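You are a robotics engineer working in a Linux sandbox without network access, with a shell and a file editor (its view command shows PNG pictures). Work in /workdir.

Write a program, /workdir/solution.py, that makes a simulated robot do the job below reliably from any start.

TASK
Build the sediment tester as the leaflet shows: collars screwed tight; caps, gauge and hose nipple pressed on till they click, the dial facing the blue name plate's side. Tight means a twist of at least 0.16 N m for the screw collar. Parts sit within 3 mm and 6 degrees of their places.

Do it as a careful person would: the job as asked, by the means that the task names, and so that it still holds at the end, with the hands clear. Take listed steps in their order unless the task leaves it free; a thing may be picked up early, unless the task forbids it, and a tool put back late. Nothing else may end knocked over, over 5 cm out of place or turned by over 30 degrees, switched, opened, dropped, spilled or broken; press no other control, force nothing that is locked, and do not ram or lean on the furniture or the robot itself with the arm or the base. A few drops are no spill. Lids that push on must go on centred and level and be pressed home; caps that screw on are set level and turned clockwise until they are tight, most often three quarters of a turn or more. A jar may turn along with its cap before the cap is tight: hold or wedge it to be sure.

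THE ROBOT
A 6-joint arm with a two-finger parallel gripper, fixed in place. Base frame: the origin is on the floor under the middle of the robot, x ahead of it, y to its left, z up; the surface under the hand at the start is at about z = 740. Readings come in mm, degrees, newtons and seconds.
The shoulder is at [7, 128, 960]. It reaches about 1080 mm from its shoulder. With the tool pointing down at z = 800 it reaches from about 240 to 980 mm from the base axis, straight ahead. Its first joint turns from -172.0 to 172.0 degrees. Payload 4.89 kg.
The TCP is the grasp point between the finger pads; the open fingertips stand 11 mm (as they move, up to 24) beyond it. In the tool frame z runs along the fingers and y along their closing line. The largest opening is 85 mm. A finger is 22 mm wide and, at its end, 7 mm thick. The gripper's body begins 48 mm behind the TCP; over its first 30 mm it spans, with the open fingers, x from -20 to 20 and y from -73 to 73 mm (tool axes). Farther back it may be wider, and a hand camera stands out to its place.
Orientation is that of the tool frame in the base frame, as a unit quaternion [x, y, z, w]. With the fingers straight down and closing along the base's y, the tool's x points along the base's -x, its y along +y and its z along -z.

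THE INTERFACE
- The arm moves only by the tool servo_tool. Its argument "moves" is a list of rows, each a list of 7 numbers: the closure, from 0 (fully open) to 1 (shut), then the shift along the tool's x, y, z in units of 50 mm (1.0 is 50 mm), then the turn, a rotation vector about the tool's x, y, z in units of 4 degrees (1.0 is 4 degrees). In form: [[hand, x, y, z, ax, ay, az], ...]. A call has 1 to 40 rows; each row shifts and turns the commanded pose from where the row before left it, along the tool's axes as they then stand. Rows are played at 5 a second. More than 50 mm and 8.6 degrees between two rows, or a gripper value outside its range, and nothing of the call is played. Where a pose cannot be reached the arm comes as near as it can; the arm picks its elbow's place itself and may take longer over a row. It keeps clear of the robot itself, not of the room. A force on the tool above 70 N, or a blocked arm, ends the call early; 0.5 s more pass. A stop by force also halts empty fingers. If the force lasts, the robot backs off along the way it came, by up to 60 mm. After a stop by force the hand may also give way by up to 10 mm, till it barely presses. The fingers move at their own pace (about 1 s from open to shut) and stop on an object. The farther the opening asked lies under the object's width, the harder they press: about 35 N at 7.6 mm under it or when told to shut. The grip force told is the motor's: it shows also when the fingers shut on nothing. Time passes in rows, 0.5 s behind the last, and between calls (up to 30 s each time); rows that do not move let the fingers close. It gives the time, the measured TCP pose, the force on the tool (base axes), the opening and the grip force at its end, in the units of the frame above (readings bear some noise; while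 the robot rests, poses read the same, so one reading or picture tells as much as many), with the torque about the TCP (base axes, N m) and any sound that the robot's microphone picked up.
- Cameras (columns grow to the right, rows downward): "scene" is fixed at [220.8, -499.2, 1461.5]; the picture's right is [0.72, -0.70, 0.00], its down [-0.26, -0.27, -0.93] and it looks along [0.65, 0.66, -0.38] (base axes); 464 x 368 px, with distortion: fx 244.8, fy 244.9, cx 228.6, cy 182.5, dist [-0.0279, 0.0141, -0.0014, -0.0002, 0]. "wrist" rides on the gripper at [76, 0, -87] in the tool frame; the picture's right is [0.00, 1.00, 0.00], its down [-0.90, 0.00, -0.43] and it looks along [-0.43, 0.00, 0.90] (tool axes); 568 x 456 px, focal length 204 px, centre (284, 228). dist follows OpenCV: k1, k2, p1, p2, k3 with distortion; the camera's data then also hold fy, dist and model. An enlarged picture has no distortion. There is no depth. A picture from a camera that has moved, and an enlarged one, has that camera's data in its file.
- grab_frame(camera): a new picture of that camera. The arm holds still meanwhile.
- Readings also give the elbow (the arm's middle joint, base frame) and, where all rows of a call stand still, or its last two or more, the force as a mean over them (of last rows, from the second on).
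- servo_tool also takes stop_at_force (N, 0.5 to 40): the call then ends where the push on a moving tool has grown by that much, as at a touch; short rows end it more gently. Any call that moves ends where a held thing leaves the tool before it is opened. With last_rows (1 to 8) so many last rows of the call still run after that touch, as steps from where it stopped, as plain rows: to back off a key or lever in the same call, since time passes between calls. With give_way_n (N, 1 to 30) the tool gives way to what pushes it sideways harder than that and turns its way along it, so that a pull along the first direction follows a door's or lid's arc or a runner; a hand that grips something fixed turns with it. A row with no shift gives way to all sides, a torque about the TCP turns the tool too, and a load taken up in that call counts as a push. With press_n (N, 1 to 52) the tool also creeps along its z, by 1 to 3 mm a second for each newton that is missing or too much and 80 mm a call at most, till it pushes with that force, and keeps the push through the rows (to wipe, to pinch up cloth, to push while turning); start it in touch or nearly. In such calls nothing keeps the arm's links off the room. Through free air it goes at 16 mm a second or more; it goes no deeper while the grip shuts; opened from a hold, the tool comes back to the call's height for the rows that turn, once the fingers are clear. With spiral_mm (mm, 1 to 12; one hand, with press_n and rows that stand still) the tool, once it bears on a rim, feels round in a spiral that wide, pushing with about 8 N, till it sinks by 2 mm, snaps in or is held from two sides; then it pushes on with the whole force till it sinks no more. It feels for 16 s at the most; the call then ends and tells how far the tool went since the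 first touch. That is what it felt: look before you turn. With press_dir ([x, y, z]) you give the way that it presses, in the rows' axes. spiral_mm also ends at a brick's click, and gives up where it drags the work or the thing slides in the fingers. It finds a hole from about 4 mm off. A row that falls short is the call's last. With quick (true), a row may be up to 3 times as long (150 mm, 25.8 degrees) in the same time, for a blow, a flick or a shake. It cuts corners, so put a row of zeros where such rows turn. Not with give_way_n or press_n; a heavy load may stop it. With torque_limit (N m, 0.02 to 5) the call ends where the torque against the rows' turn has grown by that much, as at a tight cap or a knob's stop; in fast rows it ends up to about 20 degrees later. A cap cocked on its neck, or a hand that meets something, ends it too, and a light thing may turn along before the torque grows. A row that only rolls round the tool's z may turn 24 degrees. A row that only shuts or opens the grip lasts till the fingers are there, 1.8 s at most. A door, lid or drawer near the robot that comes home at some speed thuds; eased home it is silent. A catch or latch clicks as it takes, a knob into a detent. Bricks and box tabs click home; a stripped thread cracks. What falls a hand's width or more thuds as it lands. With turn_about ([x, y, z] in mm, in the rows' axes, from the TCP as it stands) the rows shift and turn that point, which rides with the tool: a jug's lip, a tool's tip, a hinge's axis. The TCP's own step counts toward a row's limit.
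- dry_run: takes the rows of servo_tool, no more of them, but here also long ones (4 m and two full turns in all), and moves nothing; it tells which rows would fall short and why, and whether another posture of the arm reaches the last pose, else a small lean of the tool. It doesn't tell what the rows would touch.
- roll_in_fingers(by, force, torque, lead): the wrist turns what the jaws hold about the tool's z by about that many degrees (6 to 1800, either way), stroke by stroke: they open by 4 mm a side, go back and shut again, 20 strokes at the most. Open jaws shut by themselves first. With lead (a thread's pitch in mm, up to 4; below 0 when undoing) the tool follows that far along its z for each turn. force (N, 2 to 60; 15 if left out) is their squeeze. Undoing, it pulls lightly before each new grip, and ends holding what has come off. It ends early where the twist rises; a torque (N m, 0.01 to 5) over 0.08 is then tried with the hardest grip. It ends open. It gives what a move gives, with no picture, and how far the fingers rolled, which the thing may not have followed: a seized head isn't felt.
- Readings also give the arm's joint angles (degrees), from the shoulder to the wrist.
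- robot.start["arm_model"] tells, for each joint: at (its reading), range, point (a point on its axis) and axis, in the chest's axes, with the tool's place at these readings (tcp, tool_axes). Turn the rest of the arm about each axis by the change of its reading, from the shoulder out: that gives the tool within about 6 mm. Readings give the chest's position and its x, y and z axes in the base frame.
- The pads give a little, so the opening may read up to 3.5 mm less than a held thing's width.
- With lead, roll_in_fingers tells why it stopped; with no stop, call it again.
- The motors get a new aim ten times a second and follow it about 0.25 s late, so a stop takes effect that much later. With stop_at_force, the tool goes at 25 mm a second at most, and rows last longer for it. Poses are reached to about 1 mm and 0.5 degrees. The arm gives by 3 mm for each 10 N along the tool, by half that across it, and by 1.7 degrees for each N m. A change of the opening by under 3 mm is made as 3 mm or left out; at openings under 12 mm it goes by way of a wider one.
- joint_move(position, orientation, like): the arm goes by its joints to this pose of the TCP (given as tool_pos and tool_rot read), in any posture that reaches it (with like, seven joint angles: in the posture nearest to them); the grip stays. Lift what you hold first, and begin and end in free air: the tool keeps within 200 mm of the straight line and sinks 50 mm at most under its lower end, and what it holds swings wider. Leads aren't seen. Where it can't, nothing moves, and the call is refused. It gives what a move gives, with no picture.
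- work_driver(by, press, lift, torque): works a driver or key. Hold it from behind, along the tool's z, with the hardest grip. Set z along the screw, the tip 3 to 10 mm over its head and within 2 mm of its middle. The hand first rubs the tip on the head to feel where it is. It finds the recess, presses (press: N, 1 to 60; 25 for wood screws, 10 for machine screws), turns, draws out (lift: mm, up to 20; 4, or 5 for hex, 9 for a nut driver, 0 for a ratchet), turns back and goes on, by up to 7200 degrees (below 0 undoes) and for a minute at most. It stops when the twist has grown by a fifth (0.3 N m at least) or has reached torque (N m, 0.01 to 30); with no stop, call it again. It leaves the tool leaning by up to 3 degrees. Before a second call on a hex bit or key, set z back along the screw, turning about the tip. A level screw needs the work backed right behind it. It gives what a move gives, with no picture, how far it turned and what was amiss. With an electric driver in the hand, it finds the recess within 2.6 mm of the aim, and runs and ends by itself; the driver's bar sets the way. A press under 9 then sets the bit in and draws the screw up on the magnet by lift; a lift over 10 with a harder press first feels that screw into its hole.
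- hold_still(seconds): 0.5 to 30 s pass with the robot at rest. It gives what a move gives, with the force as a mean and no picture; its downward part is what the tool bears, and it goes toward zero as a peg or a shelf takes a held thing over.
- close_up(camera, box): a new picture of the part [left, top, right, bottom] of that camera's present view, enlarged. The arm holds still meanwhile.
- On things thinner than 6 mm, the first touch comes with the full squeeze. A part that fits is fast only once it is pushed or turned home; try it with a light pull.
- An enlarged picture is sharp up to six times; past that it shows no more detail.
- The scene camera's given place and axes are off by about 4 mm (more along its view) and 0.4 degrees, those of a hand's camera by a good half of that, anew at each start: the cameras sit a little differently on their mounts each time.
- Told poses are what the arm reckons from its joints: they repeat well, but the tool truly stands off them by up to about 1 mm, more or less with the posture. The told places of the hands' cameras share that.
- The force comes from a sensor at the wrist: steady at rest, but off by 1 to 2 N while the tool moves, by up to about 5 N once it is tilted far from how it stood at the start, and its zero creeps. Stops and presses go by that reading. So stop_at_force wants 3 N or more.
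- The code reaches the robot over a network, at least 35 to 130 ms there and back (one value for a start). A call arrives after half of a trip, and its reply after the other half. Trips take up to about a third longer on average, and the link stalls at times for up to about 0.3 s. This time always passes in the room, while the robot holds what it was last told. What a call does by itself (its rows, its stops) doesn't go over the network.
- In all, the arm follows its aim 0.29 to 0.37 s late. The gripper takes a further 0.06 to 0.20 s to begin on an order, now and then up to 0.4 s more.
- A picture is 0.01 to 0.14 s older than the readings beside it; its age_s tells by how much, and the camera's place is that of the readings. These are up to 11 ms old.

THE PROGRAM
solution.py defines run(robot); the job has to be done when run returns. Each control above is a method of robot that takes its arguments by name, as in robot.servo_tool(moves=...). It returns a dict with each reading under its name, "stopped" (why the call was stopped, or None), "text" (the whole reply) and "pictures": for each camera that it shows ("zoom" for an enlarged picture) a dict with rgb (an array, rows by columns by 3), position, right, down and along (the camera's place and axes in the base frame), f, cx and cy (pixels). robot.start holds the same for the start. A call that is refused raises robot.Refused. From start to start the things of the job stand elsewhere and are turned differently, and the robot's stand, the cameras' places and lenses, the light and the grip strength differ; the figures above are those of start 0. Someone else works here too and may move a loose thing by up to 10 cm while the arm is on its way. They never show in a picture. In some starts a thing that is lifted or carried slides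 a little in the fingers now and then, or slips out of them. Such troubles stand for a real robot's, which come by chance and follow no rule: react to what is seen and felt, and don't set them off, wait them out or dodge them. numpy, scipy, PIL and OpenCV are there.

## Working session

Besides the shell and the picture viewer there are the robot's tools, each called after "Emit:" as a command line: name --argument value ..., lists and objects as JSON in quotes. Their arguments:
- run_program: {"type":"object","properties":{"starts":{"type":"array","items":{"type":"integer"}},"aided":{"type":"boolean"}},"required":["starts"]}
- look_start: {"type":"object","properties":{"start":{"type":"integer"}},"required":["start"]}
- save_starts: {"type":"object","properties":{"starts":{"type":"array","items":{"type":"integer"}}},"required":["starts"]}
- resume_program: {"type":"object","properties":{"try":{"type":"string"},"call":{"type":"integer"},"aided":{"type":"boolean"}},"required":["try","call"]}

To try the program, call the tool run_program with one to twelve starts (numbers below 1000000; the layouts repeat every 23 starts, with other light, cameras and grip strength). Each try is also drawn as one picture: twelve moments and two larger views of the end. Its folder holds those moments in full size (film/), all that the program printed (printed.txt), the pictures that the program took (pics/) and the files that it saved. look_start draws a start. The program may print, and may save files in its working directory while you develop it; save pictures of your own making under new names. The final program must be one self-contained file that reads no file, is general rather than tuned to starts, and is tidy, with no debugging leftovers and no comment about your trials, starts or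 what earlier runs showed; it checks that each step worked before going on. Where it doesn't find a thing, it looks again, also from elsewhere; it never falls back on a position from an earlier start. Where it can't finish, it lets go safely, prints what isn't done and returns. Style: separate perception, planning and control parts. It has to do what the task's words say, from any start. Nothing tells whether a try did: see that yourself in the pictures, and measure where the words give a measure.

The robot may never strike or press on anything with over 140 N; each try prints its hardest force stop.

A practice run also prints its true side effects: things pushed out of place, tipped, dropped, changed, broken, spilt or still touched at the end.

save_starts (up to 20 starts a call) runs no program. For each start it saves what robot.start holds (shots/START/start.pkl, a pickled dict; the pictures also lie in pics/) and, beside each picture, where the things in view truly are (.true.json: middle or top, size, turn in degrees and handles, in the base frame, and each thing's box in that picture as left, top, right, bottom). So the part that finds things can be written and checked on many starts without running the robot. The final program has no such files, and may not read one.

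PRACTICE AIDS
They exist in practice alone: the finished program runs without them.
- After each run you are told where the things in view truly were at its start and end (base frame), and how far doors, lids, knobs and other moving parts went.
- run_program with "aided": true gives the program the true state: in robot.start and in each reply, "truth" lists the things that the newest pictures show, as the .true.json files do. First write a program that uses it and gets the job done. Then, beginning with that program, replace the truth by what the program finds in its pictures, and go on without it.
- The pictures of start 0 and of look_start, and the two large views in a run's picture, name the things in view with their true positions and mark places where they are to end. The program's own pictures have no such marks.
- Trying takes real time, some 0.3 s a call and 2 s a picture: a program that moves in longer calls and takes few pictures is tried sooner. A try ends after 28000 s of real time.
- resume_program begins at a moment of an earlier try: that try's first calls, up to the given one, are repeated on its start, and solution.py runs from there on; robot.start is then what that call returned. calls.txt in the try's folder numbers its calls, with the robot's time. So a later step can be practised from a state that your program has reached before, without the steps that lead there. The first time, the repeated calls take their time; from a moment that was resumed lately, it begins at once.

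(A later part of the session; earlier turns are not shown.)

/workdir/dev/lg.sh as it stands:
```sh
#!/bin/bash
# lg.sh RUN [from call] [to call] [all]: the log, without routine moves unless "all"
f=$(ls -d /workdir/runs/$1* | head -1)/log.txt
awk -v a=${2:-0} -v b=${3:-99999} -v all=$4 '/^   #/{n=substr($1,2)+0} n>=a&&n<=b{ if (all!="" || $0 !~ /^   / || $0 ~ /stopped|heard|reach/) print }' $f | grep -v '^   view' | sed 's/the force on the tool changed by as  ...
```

Emit:
run_program --starts '[1,2,3,4,5,6,7,8,9,10,11,12]'

```text
start 1: the program ran to its end; ended at 280 s after 172 calls; force stops 0; side effects: none; picture: runs/045_start1/film.png
truly, at the start (base frame, mm): tester manifold middle [728.0, 233.0, 780.0], turned -135.0 degrees; pad support middle [514.0, 658.0, 752.0], turned 3.0 degrees; cotton pad middle [327.0, 507.0, 771.0], turned -46.0 degrees; filter funnel middle [924.0, 146.0, 797.0], turned -45.0 degrees; pad support middle [539.0, 569.0, 752.0], turned 41.0 degrees; cotton pad middle [374.0, 459.0, 771.0], turned -46.0 degrees; filter funnel middle [984.0, 86.0, 797.0], turned -45.0 degrees; pad support middle [572.0, 467.0, 752.0], turned -117.0 degrees; cotton pad middle [422.0, 410.0, 771.0], turned -46.0 degrees; filter funnel middle [1044.0, 26.0, 797.0], turned -45.0 degrees; screw collar middle [873.0, 95.0, 774.0], turned -45.0 degrees; dust cap middle [378.0, 558.0, 766.0], turned -46.0 degrees; screw collar middle [933.0, 35.0, 774.0], turned -45.0 degrees; dust cap middle [426.0, 509.0, 766.0], turned -46.0 degrees; screw collar middle [993.0, -25.0, 774.0], turned -45.0 degrees; dust cap middle [473.0, 461.0, 766.0], turned -46.0 degrees
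truly, at the end (base frame, mm): tester manifold middle [728.0, 233.0, 780.0], turned -135.0 degrees; pad support middle [664.0, 170.0, 818.0], turned -43.0 degrees; cotton pad middle [327.0, 507.0, 771.0], turned -46.0 degrees; filter funnel middle [924.0, 146.0, 797.0], turned -45.0 degrees; pad support middle [793.0, 296.0, 818.0], turned 30.0 degrees; cotton pad middle [374.0, 459.0, 771.0], turned -46.0 degrees; filter funnel middle [984.0, 86.0, 797.0], turned -45.0 degrees; pad support middle [728.0, 233.0, 818.0], turned -60.0 degrees; cotton pad middle [728.0, 232.0, 831.0], turned -76.0 degrees; filter funnel middle [1044.0, 26.0, 797.0], turned -45.0 degrees; screw collar middle [873.0, 95.0, 774.0], turned -45.0 degrees; dust cap middle [378.0, 558.0, 766.0], turned -46.0 degrees; screw collar middle [933.0, 35.0, 774.0], turned -45.0 degrees; dust cap middle [426.0, 509.0, 766.0], turned -46.0 degrees; screw collar middle [993.0, -25.0, 774.0], turned -45.0 degrees; dust cap middle [473.0, 461.0, 766.0], turned -46.0 degrees
#153 cotton pad: there is no room for the hand
#154 cotton pad: there is no room for the hand
#155 cotton pad: there is no room for the hand
#156 cotton pad: there is no room for the hand
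#157 cotton pad: there is no room for the hand
#158 cotton pad: there is no room for the hand
#159 cotton pad: there is no room for the hand
#160 cotton pad: there is no room for the hand
#161 cotton pad: there is no room for the hand
#162 cotton pad: there is no room for the hand
#163 cotton pad: there is no room for the hand
#164 cotton pad: there is no room for the hand
#165 cotton pad: there is no room for the hand
#166 cotton pad: there is no room for the hand
#167 cotton pad: there is no room for the hand
#168 cotton pad: there is no room for the hand
#172 Not fitted: cotton pad, cotton pad, cotton pad, filter funnel, filter funnel, filter funnel, screw collar, screw collar, screw collar, dust cap, dust cap, dust cap, vacuum gauge, hose nipple.
#172 views 68 real 527 cpu 52

start 2: the program ran to its end; ended at 1183 s after 610 calls; force stops 0; side effects: none; picture: runs/045_start2/film.png
truly, at the start (base frame, mm): tester manifold middle [559.0, 346.0, 780.0], turned 57.0 degrees; pad support middle [353.0, 721.0, 752.0], turned 79.0 degrees; cotton pad middle [259.0, 533.0, 771.0], turned -49.0 degrees; filter funnel middle [818.0, 182.0, 797.0], turned -45.0 degrees; pad support middle [412.0, 575.0, 758.0], turned -49.0 degrees; cotton pad middle [303.0, 481.0, 771.0], turned -49.0 degrees; filter funnel middle [878.0, 122.0, 797.0], turned -45.0 degrees; pad support middle [509.0, 555.0, 752.0], turned 73.0 degrees; cotton pad middle [347.0, 430.0, 771.0], turned -49.0 degrees; filter funnel middle [938.0, 62.0, 797.0], turned -45.0 degrees; screw collar middle [767.0, 131.0, 774.0], turned -45.0 degrees; dust cap middle [314.0, 580.0, 766.0], turned -49.0 degrees; screw collar middle [827.0, 71.0, 774.0], turned -45.0 degrees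; dust cap middle [358.0, 528.0, 766.0], turned -49.0 degrees; screw collar middle [887.0, 11.0, 774.0], turned -45.0 degrees; dust cap middle [402.0, 477.0, 766.0], turned -49.0 degrees
truly, at the end (base frame, mm): tester manifold middle [559.0, 346.0, 780.0], turned 57.0 degrees; filter funnel middle [559.0, 346.0, 863.0], turned 25.0 degrees; filter funnel middle [511.0, 270.0, 863.0], turned -38.0 degrees; filter funnel middle [608.0, 422.0, 863.0], turned -45.0 degrees; screw collar middle [559.0, 346.0, 826.0], turned -2.0 degrees; dust cap middle [608.0, 422.0, 899.0], turned -98.0 degrees; screw collar middle [510.0, 271.0, 826.0], turned -27.0 degrees; dust cap middle [511.0, 270.0, 899.0], turned -68.0 degrees; screw collar middle [608.0, 422.0, 826.0], turned 17.0 degrees; dust cap middle [559.0, 346.0, 899.0], turned -82.0 degrees; vacuum gauge middle [473.0, 214.0, 818.0], turned 57.0 degrees; hose nipple middle [645.0, 479.0, 810.0], turned 138.0 degrees; leaflet middle [809.0, 527.0, 873.0], turned -45.0 degrees; pad board middle [358.0, 528.0, 755.0], turned -49.0 degrees
#251 filter funnel: it is no longer where it was
#610 The tester is built.
#610 views 148 real 1657 cpu 127

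start 3: the program ran to its end; ended at 556 s after 375 calls; force stops 0; side effects: none; picture: runs/045_start3/film.png
truly, at the start (base frame, mm): tester manifold middle [732.0, 296.0, 780.0], turned -109.0 degrees; pad support middle [421.0, 741.0, 752.0], turned -179.0 degrees; cotton pad middle [377.0, 561.0, 771.0], turned -45.0 degrees; filter funnel middle [924.0, 217.0, 797.0], turned -45.0 degrees; pad support middle [527.0, 615.0, 758.0], turned -45.0 degrees; cotton pad middle [425.0, 513.0, 771.0], turned -45.0 degrees; filter funnel middle [984.0, 157.0, 797.0], turned -45.0 degrees; pad support middle [575.0, 567.0, 758.0], turned -45.0 degrees; cotton pad middle [473.0, 465.0, 771.0], turned -45.0 degrees; filter funnel middle [1044.0, 97.0, 797.0], turned -45.0 degrees; screw collar middle [873.0, 166.0, 774.0], turned -45.0 degrees; dust cap middle [428.0, 612.0, 766.0], turned -45.0 degrees; screw collar middle [933.0, 106.0, 774.0], turned -45.0 degrees; dust cap middle [476.0, 564.0, 766.0], turned -45.0 degrees; screw collar middle [993.0, 46.0, 774.0], turned -45.0 degrees; dust cap middle [524.0, 516.0, 766.0], turned -45.0 degrees
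truly, at the end (base frame, mm): tester manifold middle [732.0, 296.0, 780.0], turned -109.0 degrees; pad support middle [761.0, 381.0, 818.0], turned 162.0 degrees; filter funnel middle [924.0, 217.0, 797.0], turned -45.0 degrees; pad support middle [703.0, 211.0, 818.0], turned 26.0 degrees; filter funnel middle [984.0, 157.0, 797.0], turned -45.0 degrees; pad support middle [732.0, 296.0, 818.0], turned -64.0 degrees; cotton pad middle [732.0, 297.0, 830.0], turned -64.0 degrees; filter funnel middle [1044.0, 97.0, 797.0], turned -45.0 degrees; screw collar middle [873.0, 166.0, 774.0], turned -45.0 degrees; dust cap middle [428.0, 612.0, 766.0], turned -45.0 degrees; screw collar middle [933.0, 106.0, 774.0], turned -45.0 degrees; dust cap middle [476.0, 564.0, 766.0], turned -45.0 degrees; screw collar middle [993.0, 46.0, 774.0], turned -45.0 degrees; dust cap middle [524.0, 516.0, 766.0], turned -45.0 degrees; vacuum gauge middle [725.0, 68.0, 749.0], turned -104.0 degrees; hose nipple middle [874.0, -38.0, 749.0], turned -99.0 degrees
#241 pad support: it is not in the fingers
#356 cotton pad: there is no room for the hand
#357 cotton pad: there is no room for the hand
#358 cotton pad: there is no room for the hand
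#359 cotton pad: there is no room for the hand
#360 cotton pad: there is no room for the hand
#361 cotton pad: there is no room for the hand
#362 cotton pad: there is no room for the hand
#363 cotton pad: there is no room for the hand
#364 cotton pad: there is no room for the hand
#365 cotton pad: there is no room for the hand
#366 cotton pad: there is no room for the hand
#367 cotton pad: there is no room for the hand
#368 cotton pad: there is no room for the hand
#369 cotton pad: there is no room for the hand
#370 cotton pad: there is no room for the hand
#371 cotton pad: there is no room for the hand
#375 Not fitted: cotton pad, cotton pad, cotton pad, filter funnel, filter funnel, filter funnel, screw collar, screw collar, screw collar, dust cap, dust cap, dust cap, vacuum gauge, hose nipple.
#375 views 217 real 1002 cpu 185

start 4: the program ran to its end; ended at 1173 s after 606 calls; force stops 0; side effects: none; picture: runs/045_start4/film.png
truly, at the start (base frame, mm): tester manifold middle [685.0, 211.0, 780.0], turned 0.0 degrees; pad support middle [509.0, 581.0, 752.0], turned 70.0 degrees; cotton pad middle [350.0, 382.0, 771.0], turned -33.0 degrees; filter funnel middle [955.0, 17.0, 797.0], turned -55.0 degrees; pad support middle [486.0, 465.0, 758.0], turned -33.0 degrees; cotton pad middle [407.0, 345.0, 771.0], turned -33.0 degrees; filter funnel middle [1004.0, -52.0, 797.0], turned -55.0 degrees; pad support middle [568.0, 479.0, 752.0], turned 113.0 degrees; cotton pad middle [464.0, 308.0, 771.0], turned -33.0 degrees; filter funnel middle [1054.0, -121.0, 797.0], turned -55.0 degrees; screw collar middle [896.0, -24.0, 774.0], turned -55.0 degrees; dust cap middle [389.0, 442.0, 766.0], turned -33.0 degrees; screw collar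 middle [946.0, -94.0, 774.0], turned -55.0 degrees; dust cap middle [446.0, 405.0, 766.0], turned -33.0 degrees; screw collar middle [995.0, -163.0, 774.0], turned -55.0 degrees; dust cap middle [504.0, 368.0, 766.0], turned -33.0 degrees
truly, at the end (base frame, mm): tester manifold middle [685.0, 211.0, 780.0], turned 0.0 degrees; filter funnel middle [685.0, 211.0, 863.0], turned 80.0 degrees; filter funnel middle [595.0, 211.0, 863.0], turned 72.0 degrees; filter funnel middle [775.0, 212.0, 863.0], turned 66.0 degrees; screw collar middle [685.0, 211.0, 826.0], turned -38.0 degrees; dust cap middle [775.0, 212.0, 899.0], turned -107.0 degrees; screw collar middle [595.0, 211.0, 826.0], turned -3.0 degrees; dust cap middle [595.0, 211.0, 899.0], turned -48.0 degrees; screw collar middle [775.0, 211.0, 826.0], turned 114.0 degrees; dust cap middle [685.0, 211.0, 899.0], turned -63.0 degrees; vacuum gauge middle [527.0, 210.0, 818.0], turned 0.0 degrees; hose nipple middle [843.0, 212.0, 810.0], turned -134.0 degrees; leaflet middle [912.0, 414.0, 873.0], turned -49.0 degrees; pad board middle [446.0, 405.0, 755.0], turned -33.0 degrees
#606 The tester is built.
#606 views 132 real 1697 cpu 101

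start 5: the program ran to its end; ended at 1460 s after 783 calls; force stops 0; side effects: none; picture: runs/045_start5/film.png
truly, at the start (base frame, mm): tester manifold middle [698.0, 360.0, 780.0], turned -130.0 degrees; pad support middle [359.0, 762.0, 752.0], turned 103.0 degrees; cotton pad middle [339.0, 598.0, 771.0], turned -45.0 degrees; filter funnel middle [884.0, 264.0, 797.0], turned -44.0 degrees; pad support middle [489.0, 652.0, 758.0], turned -45.0 degrees; cotton pad middle [387.0, 550.0, 771.0], turned -45.0 degrees; filter funnel middle [945.0, 204.0, 797.0], turned -44.0 degrees; pad support middle [590.0, 633.0, 752.0], turned -63.0 degrees; cotton pad middle [436.0, 502.0, 771.0], turned -45.0 degrees; filter funnel middle [1006.0, 145.0, 797.0], turned -44.0 degrees; screw collar middle [834.0, 212.0, 774.0], turned -44.0 degrees; dust cap middle [390.0, 649.0, 766.0], turned -45.0 degrees; screw collar middle [895.0, 153.0, 774.0], turned -44.0 degrees; dust cap middle [438.0, 601.0, 766.0], turned -45.0 degrees; screw collar middle [956.0, 94.0, 774.0], turned -44.0 degrees; dust cap middle [486.0, 553.0, 766.0], turned -45.0 degrees
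truly, at the end (base frame, mm): tester manifold middle [698.0, 360.0, 780.0], turned -130.0 degrees; filter funnel middle [698.0, 361.0, 863.0], turned -52.0 degrees; filter funnel middle [757.0, 430.0, 863.0], turned 82.0 degrees; filter funnel middle [641.0, 292.0, 863.0], turned 64.0 degrees; screw collar middle [698.0, 360.0, 826.0], turned -29.0 degrees; dust cap middle [641.0, 292.0, 899.0], turned -100.0 degrees; screw collar middle [756.0, 429.0, 826.0], turned -8.0 degrees; dust cap middle [757.0, 430.0, 899.0], turned -70.0 degrees; screw collar middle [640.0, 291.0, 826.0], turned 105.0 degrees; dust cap middle [698.0, 361.0, 899.0], turned -84.0 degrees; vacuum gauge middle [799.0, 481.0, 818.0], turned -130.0 degrees; hose nipple middle [597.0, 239.0, 810.0], turned 175.0 degrees; leaflet middle [876.0, 607.0, 873.0], turned -47.0 degrees; funnel board middle [895.0, 153.0, 750.0], turned -44.0 degrees; pad board middle [438.0, 601.0, 755.0], turned -45.0 degrees
#225 pad support: the arm does not get there
#783 The tester is built.
#783 views 304 real 2191 cpu 225

start 6: the program ran to its end; ended at 360 s after 197 calls; force stops 0; side effects: none; picture: runs/045_start6/film.png
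truly, at the start (base frame, mm): tester manifold middle [656.0, 372.0, 780.0], turned 31.0 degrees; pad support middle [538.0, 696.0, 752.0], turned 15.0 degrees; cotton pad middle [359.0, 572.0, 771.0], turned -52.0 degrees; filter funnel middle [997.0, 182.0, 797.0], turned -66.0 degrees; pad support middle [515.0, 606.0, 758.0], turned -52.0 degrees; cotton pad middle [400.0, 518.0, 771.0], turned -52.0 degrees; filter funnel middle [1032.0, 104.0, 797.0], turned -66.0 degrees; pad support middle [593.0, 503.0, 752.0], turned 56.0 degrees; cotton pad middle [442.0, 465.0, 771.0], turned -52.0 degrees; filter funnel middle [1067.0, 27.0, 797.0], turned -66.0 degrees; screw collar middle [931.0, 152.0, 774.0], turned -66.0 degrees; dust cap middle [416.0, 616.0, 766.0], turned -52.0 degrees; screw collar middle [967.0, 75.0, 774.0], turned -66.0 degrees; dust cap middle [458.0, 562.0, 766.0], turned -52.0 degrees; screw collar middle [1002.0, -3.0, 774.0], turned -66.0 degrees; dust cap middle [499.0, 508.0, 766.0], turned -52.0 degrees
truly, at the end (base frame, mm): tester manifold middle [656.0, 372.0, 780.0], turned 31.0 degrees; pad support middle [733.0, 419.0, 818.0], turned -13.0 degrees; cotton pad middle [359.0, 572.0, 771.0], turned -52.0 degrees; filter funnel middle [997.0, 182.0, 797.0], turned -66.0 degrees; pad support middle [580.0, 325.0, 818.0], turned 41.0 degrees; cotton pad middle [579.0, 326.0, 830.0], turned -81.0 degrees; filter funnel middle [1032.0, 104.0, 797.0], turned -66.0 degrees; pad support middle [657.0, 372.0, 818.0], turned 121.0 degrees; cotton pad middle [657.0, 372.0, 830.0], turned -82.0 degrees; filter funnel middle [1067.0, 27.0, 797.0], turned -66.0 degrees; screw collar middle [931.0, 152.0, 774.0], turned -66.0 degrees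; dust cap middle [416.0, 616.0, 766.0], turned -52.0 degrees; screw collar middle [967.0, 75.0, 774.0], turned -66.0 degrees; dust cap middle [458.0, 562.0, 766.0], turned -52.0 degrees; screw collar middle [1002.0, -3.0, 774.0], turned -66.0 degrees; dust cap middle [499.0, 508.0, 766.0], turned -52.0 degrees
#95 pad support: it is not in the fingers
#178 cotton pad: there is no room for the hand
#179 cotton pad: there is no room for the hand
#180 cotton pad: there is no room for the hand
#181 cotton pad: there is no room for the hand
#182 cotton pad: there is no room for the hand
#183 cotton pad: there is no room for the hand
#184 cotton pad: there is no room for the hand
#185 cotton pad: there is no room for the hand
#186 cotton pad: there is no room for the hand
#187 cotton pad: there is no room for the hand
#188 cotton pad: there is no room for the hand
#189 cotton pad: there is no room for the hand
#190 cotton pad: there is no room for the hand
#191 cotton pad: there is no room for the hand
#192 cotton pad: there is no room for the hand
#193 cotton pad: there is no room for the hand
#197 Not fitted: cotton pad, cotton pad, filter funnel, filter funnel, filter funnel, screw collar, screw collar, screw collar, dust cap, dust cap, dust cap, vacuum gauge, hose nipple.
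#197 views 75 real 639 cpu 74

start 7: the program ran to its end; ended at 363 s after 216 calls; force stops 0; side effects: none; picture: runs/045_start7/film.png
truly, at the start (base frame, mm): tester manifold middle [710.0, 360.0, 780.0], turned -36.0 degrees; pad support middle [445.0, 727.0, 752.0], turned -5.0 degrees; cotton pad middle [323.0, 506.0, 771.0], turned -39.0 degrees; filter funnel middle [936.0, 121.0, 797.0], turned -65.0 degrees; pad support middle [466.0, 576.0, 758.0], turned -39.0 degrees; cotton pad middle [376.0, 464.0, 771.0], turned -39.0 degrees; filter funnel middle [972.0, 44.0, 797.0], turned -65.0 degrees; pad support middle [519.0, 534.0, 758.0], turned -39.0 degrees; cotton pad middle [429.0, 421.0, 771.0], turned -39.0 degrees; filter funnel middle [1008.0, -33.0, 797.0], turned -65.0 degrees; screw collar middle [871.0, 91.0, 774.0], turned -65.0 degrees; dust cap middle [368.0, 563.0, 766.0], turned -39.0 degrees; screw collar middle [907.0, 14.0, 774.0], turned -65.0 degrees; dust cap middle [421.0, 520.0, 766.0], turned -39.0 degrees; screw collar middle [943.0, -63.0, 774.0], turned -65.0 degrees; dust cap middle [474.0, 478.0, 766.0], turned -39.0 degrees
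truly, at the end (base frame, mm): tester manifold middle [710.0, 360.0, 780.0], turned -36.0 degrees; pad support middle [783.0, 307.0, 818.0], turned -41.0 degrees; cotton pad middle [323.0, 506.0, 771.0], turned -39.0 degrees; filter funnel middle [936.0, 121.0, 797.0], turned -65.0 degrees; pad support middle [638.0, 413.0, 818.0], turned -59.0 degrees; cotton pad middle [639.0, 414.0, 830.0], turned -73.0 degrees; filter funnel middle [972.0, 44.0, 797.0], turned -65.0 degrees; pad support middle [711.0, 360.0, 818.0], turned -100.0 degrees; cotton pad middle [711.0, 360.0, 830.0], turned -58.0 degrees; filter funnel middle [1008.0, -33.0, 797.0], turned -65.0 degrees; screw collar middle [871.0, 91.0, 774.0], turned -65.0 degrees; dust cap middle [368.0, 563.0, 766.0], turned -39.0 degrees; screw collar middle [907.0, 14.0, 774.0], turned -65.0 degrees; dust cap middle [421.0, 520.0, 766.0], turned -39.0 degrees; screw collar middle [943.0, -63.0, 774.0], turned -65.0 degrees; dust cap middle [474.0, 478.0, 766.0], turned -39.0 degrees
#78 pad support: it is not in the fingers
#197 cotton pad: there is no room for the hand
#198 cotton pad: there is no room for the hand
#199 cotton pad: there is no room for the hand
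#200 cotton pad: there is no room for the hand
#201 cotton pad: there is no room for the hand
#202 cotton pad: there is no room for the hand
#203 cotton pad: there is no room for the hand
#204 cotton pad: there is no room for the hand
#205 cotton pad: there is no room for the hand
#206 cotton pad: there is no room for the hand
#207 cotton pad: there is no room for the hand
#208 cotton pad: there is no room for the hand
#209 cotton pad: there is no room for the hand
#210 cotton pad: there is no room for the hand
#211 cotton pad: there is no room for the hand
#212 cotton pad: there is no room for the hand
#216 Not fitted: cotton pad, cotton pad, filter funnel, filter funnel, filter funnel, screw collar, screw collar, screw collar, dust cap, dust cap, dust cap, vacuum gauge, hose nipple.
#216 views 74 real 679 cpu 73

start 8: the program ran to its end; ended at 1259 s after 623 calls; force stops 0; side effects: none; picture: runs/045_start8/film.png
truly, at the start (base frame, mm): tester manifold middle [688.0, 338.0, 780.0], turned 103.0 degrees; pad support middle [513.0, 726.0, 752.0], turned 169.0 degrees; cotton pad middle [336.0, 579.0, 771.0], turned -53.0 degrees; filter funnel middle [915.0, 218.0, 797.0], turned -42.0 degrees; pad support middle [493.0, 610.0, 758.0], turned -53.0 degrees; cotton pad middle [377.0, 524.0, 771.0], turned -53.0 degrees; filter funnel middle [979.0, 162.0, 797.0], turned -42.0 degrees; pad support middle [533.0, 555.0, 758.0], turned -53.0 degrees; cotton pad middle [417.0, 469.0, 771.0], turned -53.0 degrees; filter funnel middle [1043.0, 106.0, 797.0], turned -42.0 degrees; screw collar middle [868.0, 164.0, 774.0], turned -42.0 degrees; dust cap middle [394.0, 622.0, 766.0], turned -53.0 degrees; screw collar middle [931.0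, 108.0, 774.0], turned -42.0 degrees; dust cap middle [435.0, 567.0, 766.0], turned -53.0 degrees; screw collar middle [995.0, 52.0, 774.0], turned -42.0 degrees; dust cap middle [475.0, 512.0, 766.0], turned -53.0 degrees
truly, at the end (base frame, mm): tester manifold middle [688.0, 338.0, 780.0], turned 103.0 degrees; filter funnel middle [688.0, 338.0, 863.0], turned -122.0 degrees; filter funnel middle [709.0, 251.0, 863.0], turned 104.0 degrees; filter funnel middle [667.0, 425.0, 863.0], turned 91.0 degrees; screw collar middle [688.0, 338.0, 826.0], turned -33.0 degrees; dust cap middle [667.0, 425.0, 899.0], turned -100.0 degrees; screw collar middle [709.0, 250.0, 826.0], turned -28.0 degrees; dust cap middle [709.0, 251.0, 899.0], turned -86.0 degrees; screw collar middle [667.0, 425.0, 826.0], turned 106.0 degrees; dust cap middle [688.0, 338.0, 899.0], turned -86.0 degrees; vacuum gauge middle [724.0, 184.0, 818.0], turned 103.0 degrees; hose nipple middle [652.0, 492.0, 810.0], turned 14.0 degrees; leaflet middle [882.0, 552.0, 873.0], turned -39.0 degrees; funnel board middle [931.0, 108.0, 750.0], turned -42.0 degrees; pad board middle [435.0, 567.0, 755.0], turned -53.0 degrees
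#136 cotton pad: it is not in the fingers
#252 filter funnel: it is no longer where it was
#511 vacuum gauge: it is not in the fingers
#623 The tester is built.
#623 views 147 real 1871 cpu 139

start 9: the program ran to its end; ended at 401 s after 231 calls; force stops 0; side effects: none; picture: runs/045_start9/film.png
truly, at the start (base frame, mm): tester manifold middle [711.0, 318.0, 780.0], turned 31.0 degrees; pad support middle [421.0, 660.0, 752.0], turned 109.0 degrees; cotton pad middle [402.0, 450.0, 771.0], turned -40.0 degrees; filter funnel middle [952.0, 176.0, 797.0], turned -49.0 degrees; pad support middle [578.0, 563.0, 752.0], turned 149.0 degrees; cotton pad middle [454.0, 406.0, 771.0], turned -40.0 degrees; filter funnel middle [1007.0, 112.0, 797.0], turned -49.0 degrees; pad support middle [599.0, 471.0, 758.0], turned -40.0 degrees; cotton pad middle [506.0, 362.0, 771.0], turned -40.0 degrees; filter funnel middle [1063.0, 48.0, 797.0], turned -49.0 degrees; screw collar middle [897.0, 129.0, 774.0], turned -49.0 degrees; dust cap middle [449.0, 505.0, 766.0], turned -40.0 degrees; screw collar middle [953.0, 65.0, 774.0], turned -49.0 degrees; dust cap middle [500.0, 461.0, 766.0], turned -40.0 degrees; screw collar middle [1008.0, 1.0, 774.0], turned -49.0 degrees; dust cap middle [552.0, 416.0, 766.0], turned -40.0 degrees
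truly, at the end (base frame, mm): tester manifold middle [711.0, 318.0, 780.0], turned 31.0 degrees; pad support middle [788.0, 365.0, 818.0], turned 81.0 degrees; cotton pad middle [789.0, 366.0, 830.0], turned -69.0 degrees; filter funnel middle [952.0, 176.0, 797.0], turned -49.0 degrees; pad support middle [635.0, 271.0, 818.0], turned 121.0 degrees; cotton pad middle [636.0, 271.0, 830.0], turned -55.0 degrees; filter funnel middle [1007.0, 112.0, 797.0], turned -49.0 degrees; pad support middle [712.0, 318.0, 818.0], turned -89.0 degrees; cotton pad middle [713.0, 319.0, 830.0], turned -38.0 degrees; filter funnel middle [1063.0, 48.0, 797.0], turned -49.0 degrees; screw collar middle [897.0, 129.0, 774.0], turned -49.0 degrees; dust cap middle [449.0, 505.0, 766.0], turned -40.0 degrees; screw collar middle [953.0, 65.0, 774.0], turned -49.0 degrees; dust cap middle [500.0, 461.0, 766.0], turned -40.0 degrees; screw collar middle [1008.0, 1.0, 774.0], turned -49.0 degrees; dust cap middle [552.0, 416.0, 766.0], turned -40.0 degrees
#85 pad support: it is not in the fingers
#212 cotton pad: there is no room for the hand
#213 cotton pad: there is no room for the hand
#214 cotton pad: there is no room for the hand
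#215 cotton pad: there is no room for the hand
#216 cotton pad: there is no room for the hand
#217 cotton pad: there is no room for the hand
#218 cotton pad: there is no room for the hand
#219 cotton pad: there is no room for the hand
#220 cotton pad: there is no room for the hand
#221 cotton pad: there is no room for the hand
#222 cotton pad: there is no room for the hand
#223 cotton pad: there is no room for the hand
#224 cotton pad: there is no room for the hand
#225 cotton pad: there is no room for the hand
#226 cotton pad: there is no room for the hand
#227 cotton pad: there is no room for the hand
#231 Not fitted: cotton pad, filter funnel, filter funnel, filter funnel, screw collar, screw collar, screw collar, dust cap, dust cap, dust cap, vacuum gauge, hose nipple.
#231 views 83 real 714 cpu 82

start 10: the program ran to its end; ended at 1291 s after 668 calls; force stops 0; side effects: none; picture: runs/045_start10/film.png
truly, at the start (base frame, mm): tester manifold middle [667.0, 380.0, 780.0], turned 139.0 degrees; pad support middle [401.0, 706.0, 752.0], turned -164.0 degrees; cotton pad middle [263.0, 561.0, 771.0], turned -45.0 degrees; filter funnel middle [827.0, 197.0, 797.0], turned -40.0 degrees; pad support middle [413.0, 616.0, 758.0], turned -45.0 degrees; cotton pad middle [311.0, 513.0, 771.0], turned -45.0 degrees; filter funnel middle [892.0, 142.0, 797.0], turned -40.0 degrees; pad support middle [461.0, 568.0, 758.0], turned -45.0 degrees; cotton pad middle [360.0, 465.0, 771.0], turned -45.0 degrees; filter funnel middle [956.0, 87.0, 797.0], turned -40.0 degrees; screw collar middle [780.0, 142.0, 774.0], turned -40.0 degrees; dust cap middle [314.0, 612.0, 766.0], turned -45.0 degrees; screw collar middle [845.0, 87.0,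 774.0], turned -40.0 degrees; dust cap middle [362.0, 564.0, 766.0], turned -45.0 degrees; screw collar middle [910.0, 32.0, 774.0], turned -40.0 degrees; dust cap middle [410.0, 517.0, 766.0], turned -45.0 degrees
truly, at the end (base frame, mm): tester manifold middle [668.0, 380.0, 780.0], turned 139.0 degrees; filter funnel middle [668.0, 380.0, 863.0], turned -137.0 degrees; filter funnel middle [736.0, 321.0, 863.0], turned -123.0 degrees; filter funnel middle [601.0, 440.0, 863.0], turned 38.0 degrees; screw collar middle [668.0, 380.0, 825.0], turned -92.0 degrees; dust cap middle [601.0, 440.0, 900.0], turned -71.0 degrees; screw collar middle [735.0, 321.0, 826.0], turned -47.0 degrees; dust cap middle [736.0, 321.0, 899.0], turned -71.0 degrees; screw collar middle [600.0, 439.0, 826.0], turned -22.0 degrees; dust cap middle [668.0, 380.0, 899.0], turned -56.0 degrees; vacuum gauge middle [749.0, -7.0, 749.0], turned -164.0 degrees; hose nipple middle [651.0, 85.0, 749.0], turned 96.0 degrees; leaflet middle [872.0, 477.0, 873.0], turned -49.0 degrees; funnel board middle [845.0, 87.0, 750.0], turned -40.0 degrees; pad board middle [362.0, 564.0, 755.0], turned -45.0 degrees
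#498 dust cap: it does not click
#509 dust cap: it does not click
#520 dust cap: it does not click
#531 dust cap: it does not click
#542 dust cap: it does not click
#553 dust cap: it does not click
#564 dust cap: it does not click
#575 dust cap: it does not click
#586 dust cap: it does not click
#597 dust cap: it does not click
#608 dust cap: it does not click
#619 dust cap: it does not click
#630 dust cap: it does not click
#641 dust cap: it does not click
#652 dust cap: it does not click
#663 dust cap: it does not click
#668 Not fitted: dust cap, vacuum gauge, hose nipple.
#668 views 117 real 2576 cpu 100

start 11: the program ran to its end; ended at 436 s after 262 calls; force stops 0; side effects: none; picture: runs/045_start11/film.png
truly, at the start (base frame, mm): tester manifold middle [661.0, 226.0, 780.0], turned 14.0 degrees; pad support middle [441.0, 637.0, 752.0], turned 20.0 degrees; cotton pad middle [338.0, 497.0, 771.0], turned -58.0 degrees; filter funnel middle [917.0, 87.0, 797.0], turned -41.0 degrees; pad support middle [496.0, 516.0, 758.0], turned -58.0 degrees; cotton pad middle [374.0, 439.0, 771.0], turned -58.0 degrees; filter funnel middle [982.0, 32.0, 797.0], turned -41.0 degrees; pad support middle [532.0, 458.0, 758.0], turned -58.0 degrees; cotton pad middle [410.0, 382.0, 771.0], turned -58.0 degrees; filter funnel middle [1046.0, -24.0, 797.0], turned -41.0 degrees; screw collar middle [870.0, 33.0, 774.0], turned -41.0 degrees; dust cap middle [399.0, 535.0, 766.0], turned -58.0 degrees; screw collar middle [934.0, -23.0, 774.0], turned -41.0 degrees; dust cap middle [435.0, 477.0, 766.0], turned -58.0 degrees; screw collar middle [999.0, -78.0, 774.0], turned -41.0 degrees; dust cap middle [471.0, 420.0, 766.0], turned -58.0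 degrees
truly, at the end (base frame, mm): tester manifold middle [661.0, 226.0, 780.0], turned 14.0 degrees; pad support middle [749.0, 248.0, 818.0], turned -91.0 degrees; cotton pad middle [750.0, 249.0, 830.0], turned -104.0 degrees; filter funnel middle [917.0, 87.0, 797.0], turned -41.0 degrees; pad support middle [575.0, 204.0, 818.0], turned -89.0 degrees; cotton pad middle [575.0, 205.0, 830.0], turned -85.0 degrees; filter funnel middle [982.0, 32.0, 797.0], turned -41.0 degrees; pad support middle [661.0, 226.0, 818.0], turned -73.0 degrees; cotton pad middle [662.0, 226.0, 830.0], turned -74.0 degrees; screw collar middle [870.0, 33.0, 774.0], turned -41.0 degrees; dust cap middle [399.0, 535.0, 766.0], turned -58.0 degrees; screw collar middle [934.0, -23.0, 774.0], turned -41.0 degrees; dust cap middle [435.0, 477.0, 766.0], turned -58.0 degrees; screw collar middle [999.0, -78.0, 774.0], turned -41.0 degrees; dust cap middle [471.0, 420.0, 766.0], turned -58.0 degrees; vacuum gauge middle [692.0, -36.0, 749.0], turned -44.0 degrees
#243 cotton pad: there is no room for the hand
#244 cotton pad: there is no room for the hand
#245 cotton pad: there is no room for the hand
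#246 cotton pad: there is no room for the hand
#247 cotton pad: there is no room for the hand
#248 cotton pad: there is no room for the hand
#249 cotton pad: there is no room for the hand
#250 cotton pad: there is no room for the hand
#251 cotton pad: there is no room for the hand
#252 cotton pad: there is no room for the hand
#253 cotton pad: there is no room for the hand
#254 cotton pad: there is no room for the hand
#255 cotton pad: there is no room for the hand
#256 cotton pad: there is no room for the hand
#257 cotton pad: there is no room for the hand
#258 cotton pad: there is no room for the hand
#262 Not fitted: cotton pad, filter funnel, filter funnel, filter funnel, screw collar, screw collar, screw collar, dust cap, dust cap, dust cap, vacuum gauge, hose nipple.
#262 views 105 real 828 cpu 113

start 12: the program ran to its end; ended at 2311 s after 1139 calls; force stops 0; side effects: none; picture: runs/045_start12/film.png
truly, at the start (base frame, mm): tester manifold middle [735.0, 436.0, 780.0], turned -69.0 degrees; pad support middle [485.0, 744.0, 758.0], turned -67.0 degrees; cotton pad middle [352.0, 689.0, 771.0], turned -67.0 degrees; filter funnel middle [924.0, 286.0, 797.0], turned -41.0 degrees; pad support middle [511.0, 682.0, 758.0], turned -67.0 degrees; cotton pad middle [378.0, 626.0, 771.0], turned -67.0 degrees; filter funnel middle [988.0, 230.0, 797.0], turned -41.0 degrees; pad support middle [537.0, 619.0, 758.0], turned -67.0 degrees; cotton pad middle [405.0, 563.0, 771.0], turned -67.0 degrees; filter funnel middle [1052.0, 174.0, 797.0], turned -41.0 degrees; screw collar middle [877.0, 232.0, 774.0], turned -41.0 degrees; dust cap middle [419.0, 716.0, 766.0], turned -67.0 degrees; screw collar middle [941.0, 176.0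, 774.0], turned -41.0 degrees; dust cap middle [445.0, 654.0, 766.0], turned -67.0 degrees; screw collar middle [1004.0, 120.0, 774.0], turned -41.0 degrees; dust cap middle [471.0, 591.0, 766.0], turned -67.0 degrees
truly, at the end (base frame, mm): tester manifold middle [735.0, 436.0, 780.0], turned -69.0 degrees; filter funnel middle [735.0, 437.0, 863.0], turned 133.0 degrees; filter funnel middle [703.0, 520.0, 863.0], turned 54.0 degrees; cotton pad middle [736.0, 437.0, 830.0], turned -76.0 degrees; filter funnel middle [768.0, 353.0, 863.0], turned 85.0 degrees; screw collar middle [734.0, 438.0, 849.0], turned -44.0 degrees; dust cap middle [419.0, 716.0, 766.0], turned -67.0 degrees; screw collar middle [941.0, 175.0, 774.0], turned -45.0 degrees; dust cap middle [445.0, 654.0, 766.0], turned -67.0 degrees; screw collar middle [1004.0, 120.0, 774.0], turned -41.0 degrees; dust cap middle [471.0, 591.0, 766.0], turned -67.0 degrees; vacuum gauge middle [701.0, 167.0, 749.0], turned 103.0 degrees; hose nipple middle [789.0, 138.0, 749.0], turned 75.0 degrees; leaflet middle [884.0, 633.0, 873.0], turned -42.0 degrees; funnel board middle [941.0, 176.0, 750.0], turned -41.0 degrees; pad board middle [445.0, 654.0, 755.0], turned -67.0 degrees
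#296 screw collar: it is not in the fingers
#370 screw collar: it does not go down into its place
#373 screw collar: it is not in the fingers
#405 screw collar: a move ended early (stopped in row 6: the force on the tool changed by as much as was asked; the commanded pose now lies on the row's line, as far along as the tool got)
#426 screw collar: a move ended early (stopped in row 6: the force on the tool changed by as much as was asked; the commanded pose now lies on the row's line, as far along as the tool got)
#444 screw collar: it is not in the fingers
#506 screw collar: a move ended early (stopped in row 6: the force on the tool changed by as much as was asked; the commanded pose now lies on the row's line, as far along as the tool got)
#527 screw collar: it is not in the fingers
#578 screw collar: a move ended early (stopped in row 6: the force on the tool changed by as much as was asked; the commanded pose now lies on the row's line, as far along as the tool got)
#664 screw collar: it does not go down into its place
#757 screw collar: it does not go down into its place
#819 screw collar: it does not go down into its place
#910 screw collar: it does not go down into its place
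#986 screw collar: it does not go down into its place
#1059 screw collar: it does not go down into its place
#1130 screw collar: it does not go down into its place
#1139 Not fitted: screw collar, screw collar, screw collar, dust cap, dust cap, dust cap, vacuum gauge, hose nipple.
#1139 views 261 real 3487 cpu 282
```

```bash
cd /workdir; for s in 1 2 3 4 5 6 7 8 9 10 11 12; do echo "== $s"; W=110 dev/lg.sh 045_start$s | grep -E "^INSPECT cotton" | cut -c20- | uniq | tr '\n' ';'; echo;  W=200 dev/lg.sh 045_start$s | grep REVIEW; done
```

```text
== 1
off [0.01 -1.24 -0.34] tilt 0.8 m 0.48;
REVIEW []
== 2
off [0.31 -0.16 -0.41] tilt 0.4 m 0.55;off [0.32 0.03 -0.51] tilt 0.1 m 0.57;off [-0.67 0.74 0.42] tilt 0.4 m 0.52;
REVIEW ['t cap 0.57', 't cap 0.52', 't cap 0.58', 'gauge 0.55', 'ipple 0.21']
== 3
off [-0.57 1.47 -0.19] tilt 0.2 m 0.62;
REVIEW []
== 4
off [0.43 0.28 0.25] tilt 1.0 m 0.53;off [0.79 -0.01 -0.12] tilt 0.6 m 0.51;off [0.25 -0.25 -0.51] tilt 0.1 m 0.59;
REVIEW ['t cap 0.65', 't cap 0.56', 't cap 0.62', 'gauge 0.54', 'ipple 0.00']
== 5
off [0.4 -0.11 -0.21] tilt 0.4 m 0.59;off [0.76 -0.49 0.01] tilt 0.3 m 0.48;off [-0.28 0.28 -0.3] tilt 0.2 m 0.52;
REVIEW ['t cap 0.56', 't cap 0.53', 't cap 0.48', 'gauge 0.25', 'ipple 0.42']
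== 6
off [0.27 0.6 0.24] tilt 0.7 m 0.55;off [-0.58 0.93 0.06] tilt 0.3 m 0.65;
REVIEW []
== 7
off [0.36 -0.03 -0.74] tilt 0.3 m 0.69;off [0.93 0.53 -0.15] tilt 0.3 m 0.57;
REVIEW []
== 8
off [-0.29 0.03 -0.13] tilt 0.1 m 0.61;off [0.49 -0.03 -0.43] tilt 0.1 m 0.62;off [0.36 0.23 -0.46] tilt 0.1 m 0.63;
REVIEW ['t cap 0.63', 't cap 0.64', 't cap 0.63', 'gauge 0.56', 'ipple 0.20']
== 9
off [1.15 1.33 0.68] tilt 0.9 m 0.44;off [0.5 0.74 0.33] tilt 0.8 m 0.49;off [0.92 0.08 -0.02] tilt 0.6 m 0.62;off [0.26 1.26 -0.] tilt 0.3 m 0.48;
REVIEW []
== 10
off [-0.73 0.59 -0.11] tilt 0.3 m 0.55;off [-0.5 0.32 -0.09] tilt 0.2 m 0.54;off [-0.09 -0.48 -0.13] tilt 0.1 m 0.57;
REVIEW ['t cap 0.61', 't cap 0.65']
== 11
off [0.47 -0.11 0.27] tilt 1.3 m 0.47;off [0.69 0.63 0.17] tilt 0.7 m 0.52;off [0.9 0.72 -0.18] tilt 0.4 m 0.54;
REVIEW []
== 12
off [0.12 0.32 0.41] tilt 1.4 m 0.52;off [0.01 -0.02 -0.27] tilt 0.4 m 0.53;off [-0.42 0.57 0.02] tilt 0.5 m 0.52;
REVIEW []
```

```bash
cd /workdir && W=150 dev/lg.sh 045_start10 470 510 all | cut -c1-140
```

```text
 #470 t882 [735.5 320.3 929.9] F [0.4 0.5 1.] Tw -0.00 w 0.0 25.6 stopped in row 9: FORCE
 #471 t884 [735.8 320.3 980.] F [0.1 1. 0.4] Tw -0.00 w 0.0 28.8
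STAND v112 dust cap [736.67 320.86 894.09] d [0.69 0.2 0.14] axis [-0.4 -0.1] yaw -160.9 m 0.82
INSPECT dust cap off [0.69 0.2 0.14] tilt 0.4 m 0.71
SEAT 14 dust cap try 1 call 472 13:38:00 cpu 96
PLAN 0.6s dust cap [314.5 613.5 767.2] tilt 0 dir 0 seat [0. -0. 25.] [-0. 0. -1.] | lean 0 roll -4 open 54 c 1.4 | lean 0 roll -6 open 54 c
 #473 t887 [616.6 450.8 965.8] F [-0.4 1.1 0.1] Tw 0.01 w 85.3 0.1
STAND v113 filter funnel [600.22 439.58 827.25] d [0.55 0.56 -0.12] axis [-0.2 -0.2] yaw 139.0 m 0.78
 #475 t890 [313.9 612.7 836.8] F [0.1 1. 0.6] Tw 0.01 w 54.0 0.0
SIGHT v114 dust cap [313.9 612.8 767.1] tilt 0 dir 60 d [-0.57 -0.78 -0.04] rot 0.0 m 0.64
 #477 t893 [313.5 612.2 794.3] F [0.3 0.8 1.1] Tw -0.00 w 54.0 0.2
 #478 t894 [313.8 612.5 787.] F [0.1 1.5 1.1] Tw -0.00 w 54.0 0.0
 #479 t896 [313.8 612.5 787.] F [0. 1.4 1.] Tw -0.00 w 38.9 36.2
 #480 t897 [313.7 612.4 812.5] F [0.4 1.3 0.] Tw -0.01 w 38.9 36.2
 #481 t901 [599.9 438.9 941.9] F [0.6 1.1 0.5] Tw -0.00 w 38.9 35.4
HAND v115 dust cap [-0.6 -0.09 26.14] d [-0.28 0.01 0.26] rot [-0. -0.3 -0.] m 0.78
STAND v115 filter funnel [600.28 439.53 827.23] d [0.06 -0.05 -0.02] axis [-0.3 -0.1] yaw 139.0 m 0.77
 #483 t903 [600.2 439.3 930.9] F [0.5 0.5 0.4] Tw 0.01 w 38.9 35.5
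 #484 t904 [599.1 438.3 930.7] F [0.1 0.8 0.2] Tw 0.01 w 38.9 36.2
 #485 t905 [599.7 439.1 930.8] F [-0.1 0.9 0.8] Tw -0.00 w 38.9 35.4
 #486 t908 [599.2 439.2 921.5] F [0.2 1. 1.6] Tw 0.01 w 38.9 36.0 stopped in row 11: FORCE
LOWER True [-0.3 0.19 1.43] F [0.2 1. 1.6]
 #487 t909 [599.1 439.2 921.6] F [0.4 1. 0.9] Tw 0.01 w 54.0 0.1 heard: snap
 #488 t911 [599.1 438.8 971.1] F [0.8 1. 0.4] Tw -0.01 w 54.0 0.1
STAND v116 dust cap [599.74 439.39 895.28] d [0.13 -0.14 -0.08] axis [-0.3 -0.2] yaw 34.3 m 0.82
INSPECT dust cap off [-0.18 0.05 1.35] tilt 0.4 m 0.73
 #490 t913 [599.8 438.6 954.6] F [0.7 1.2 0.3] Tw 0.01 w 0.0 28.1
 #491 t914 [599.7 438.4 936.4] F [0.5 1. 0.8] Tw 0.02 w 0.0 28.8
 #492 t918 [600.4 439.2 930.9] F [-0.5 0.1 3.] Tw 0.01 w 0.0 26.6 stopped in row 18: FORCE
 #493 t919 [598.8 438.8 933.1] F [0.9 0.9 0.7] Tw -0.01 w 0.0 28.8
 #494 t921 [599.3 438.9 931.2] F [0.6 0.8 1.] Tw -0.00 w 0.0 25.7 stopped in row 8: FORCE
 #495 t922 [599.6 439.6 936.2] F [0.1 1.1 0.] Tw -0.01 w 0.0 28.9
 #496 t928 [600.2 439.8 930.9] F [-0.7 1.4 3.9] Tw 0.00 w 0.0 26.4 stopped in row 23: FORCE
 #497 t929 [598.7 439.3 932.4] F [0.3 0.9 0.3] Tw 0.01 w 0.0 28.4
 #498 t931 [598.9 439.3 931.1] F [0.4 1. 0.7] Tw 0.01 w 0.0 25.6 stopped in row 7: FORCE
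PRINT dust cap: it does not click
 #499 t932 [599. 439.3 931.2] F [0.3 0.9 0.6] Tw 0.01 w 0.0 25.9
 #500 t935 [598.6 438.9 980.5] F [0.3 0.6 0.4] Tw -0.00 w 0.0 28.6
SEAT 14 dust cap try 2 call 500 13:39:18 cpu 98
 #501 t936 [599.3 439.1 954.6] F [1.1 1.1 0.6] Tw 0.00 w 0.0 29.1
 #502 t938 [599.4 439.2 936.8] F [0.5 0.6 1.] Tw 0.01 w 0.0 29.0
 #503 t942 [599.9 439. 931.3] F [0. 0.6 3.6] Tw 0.00 w 0.0 26.0 stopped in row 18: FORCE
 #504 t943 [599.1 439.5 931.9] F [0.1 0.5 0.8] Tw -0.00 w 0.0 29.1
 #505 t945 [599.3 439.6 931.1] F [0.4 0.5 1.3] Tw 0.01 w 0.0 29.0 stopped in row 7: FORCE
 #506 t946 [600.1 438.9 936.3] F [-0.1 0.3 -0.4] Tw 0.00 w 0.0 28.3
 #507 t951 [599.9 439.5 931.] F [-0.4 0.9 3.6] Tw 0.00 w 0.0 26.3 stopped in row 23: FORCE
 #508 t952 [599.6 439. 932.4] F [0.3 0.8 0.5] Tw 0.01 w 0.0 29.0
 #509 t954 [599.7 439.2 931.] F [0. 0.8 1.3] Tw -0.00 w 0.0 26.0 stopped in row 7: FORCE
PRINT dust cap: it does not click
 #510 t956 [599.7 439.2 931.] F [-0. 0.8 0.9] Tw 0.01 w 0.0 25.8
```

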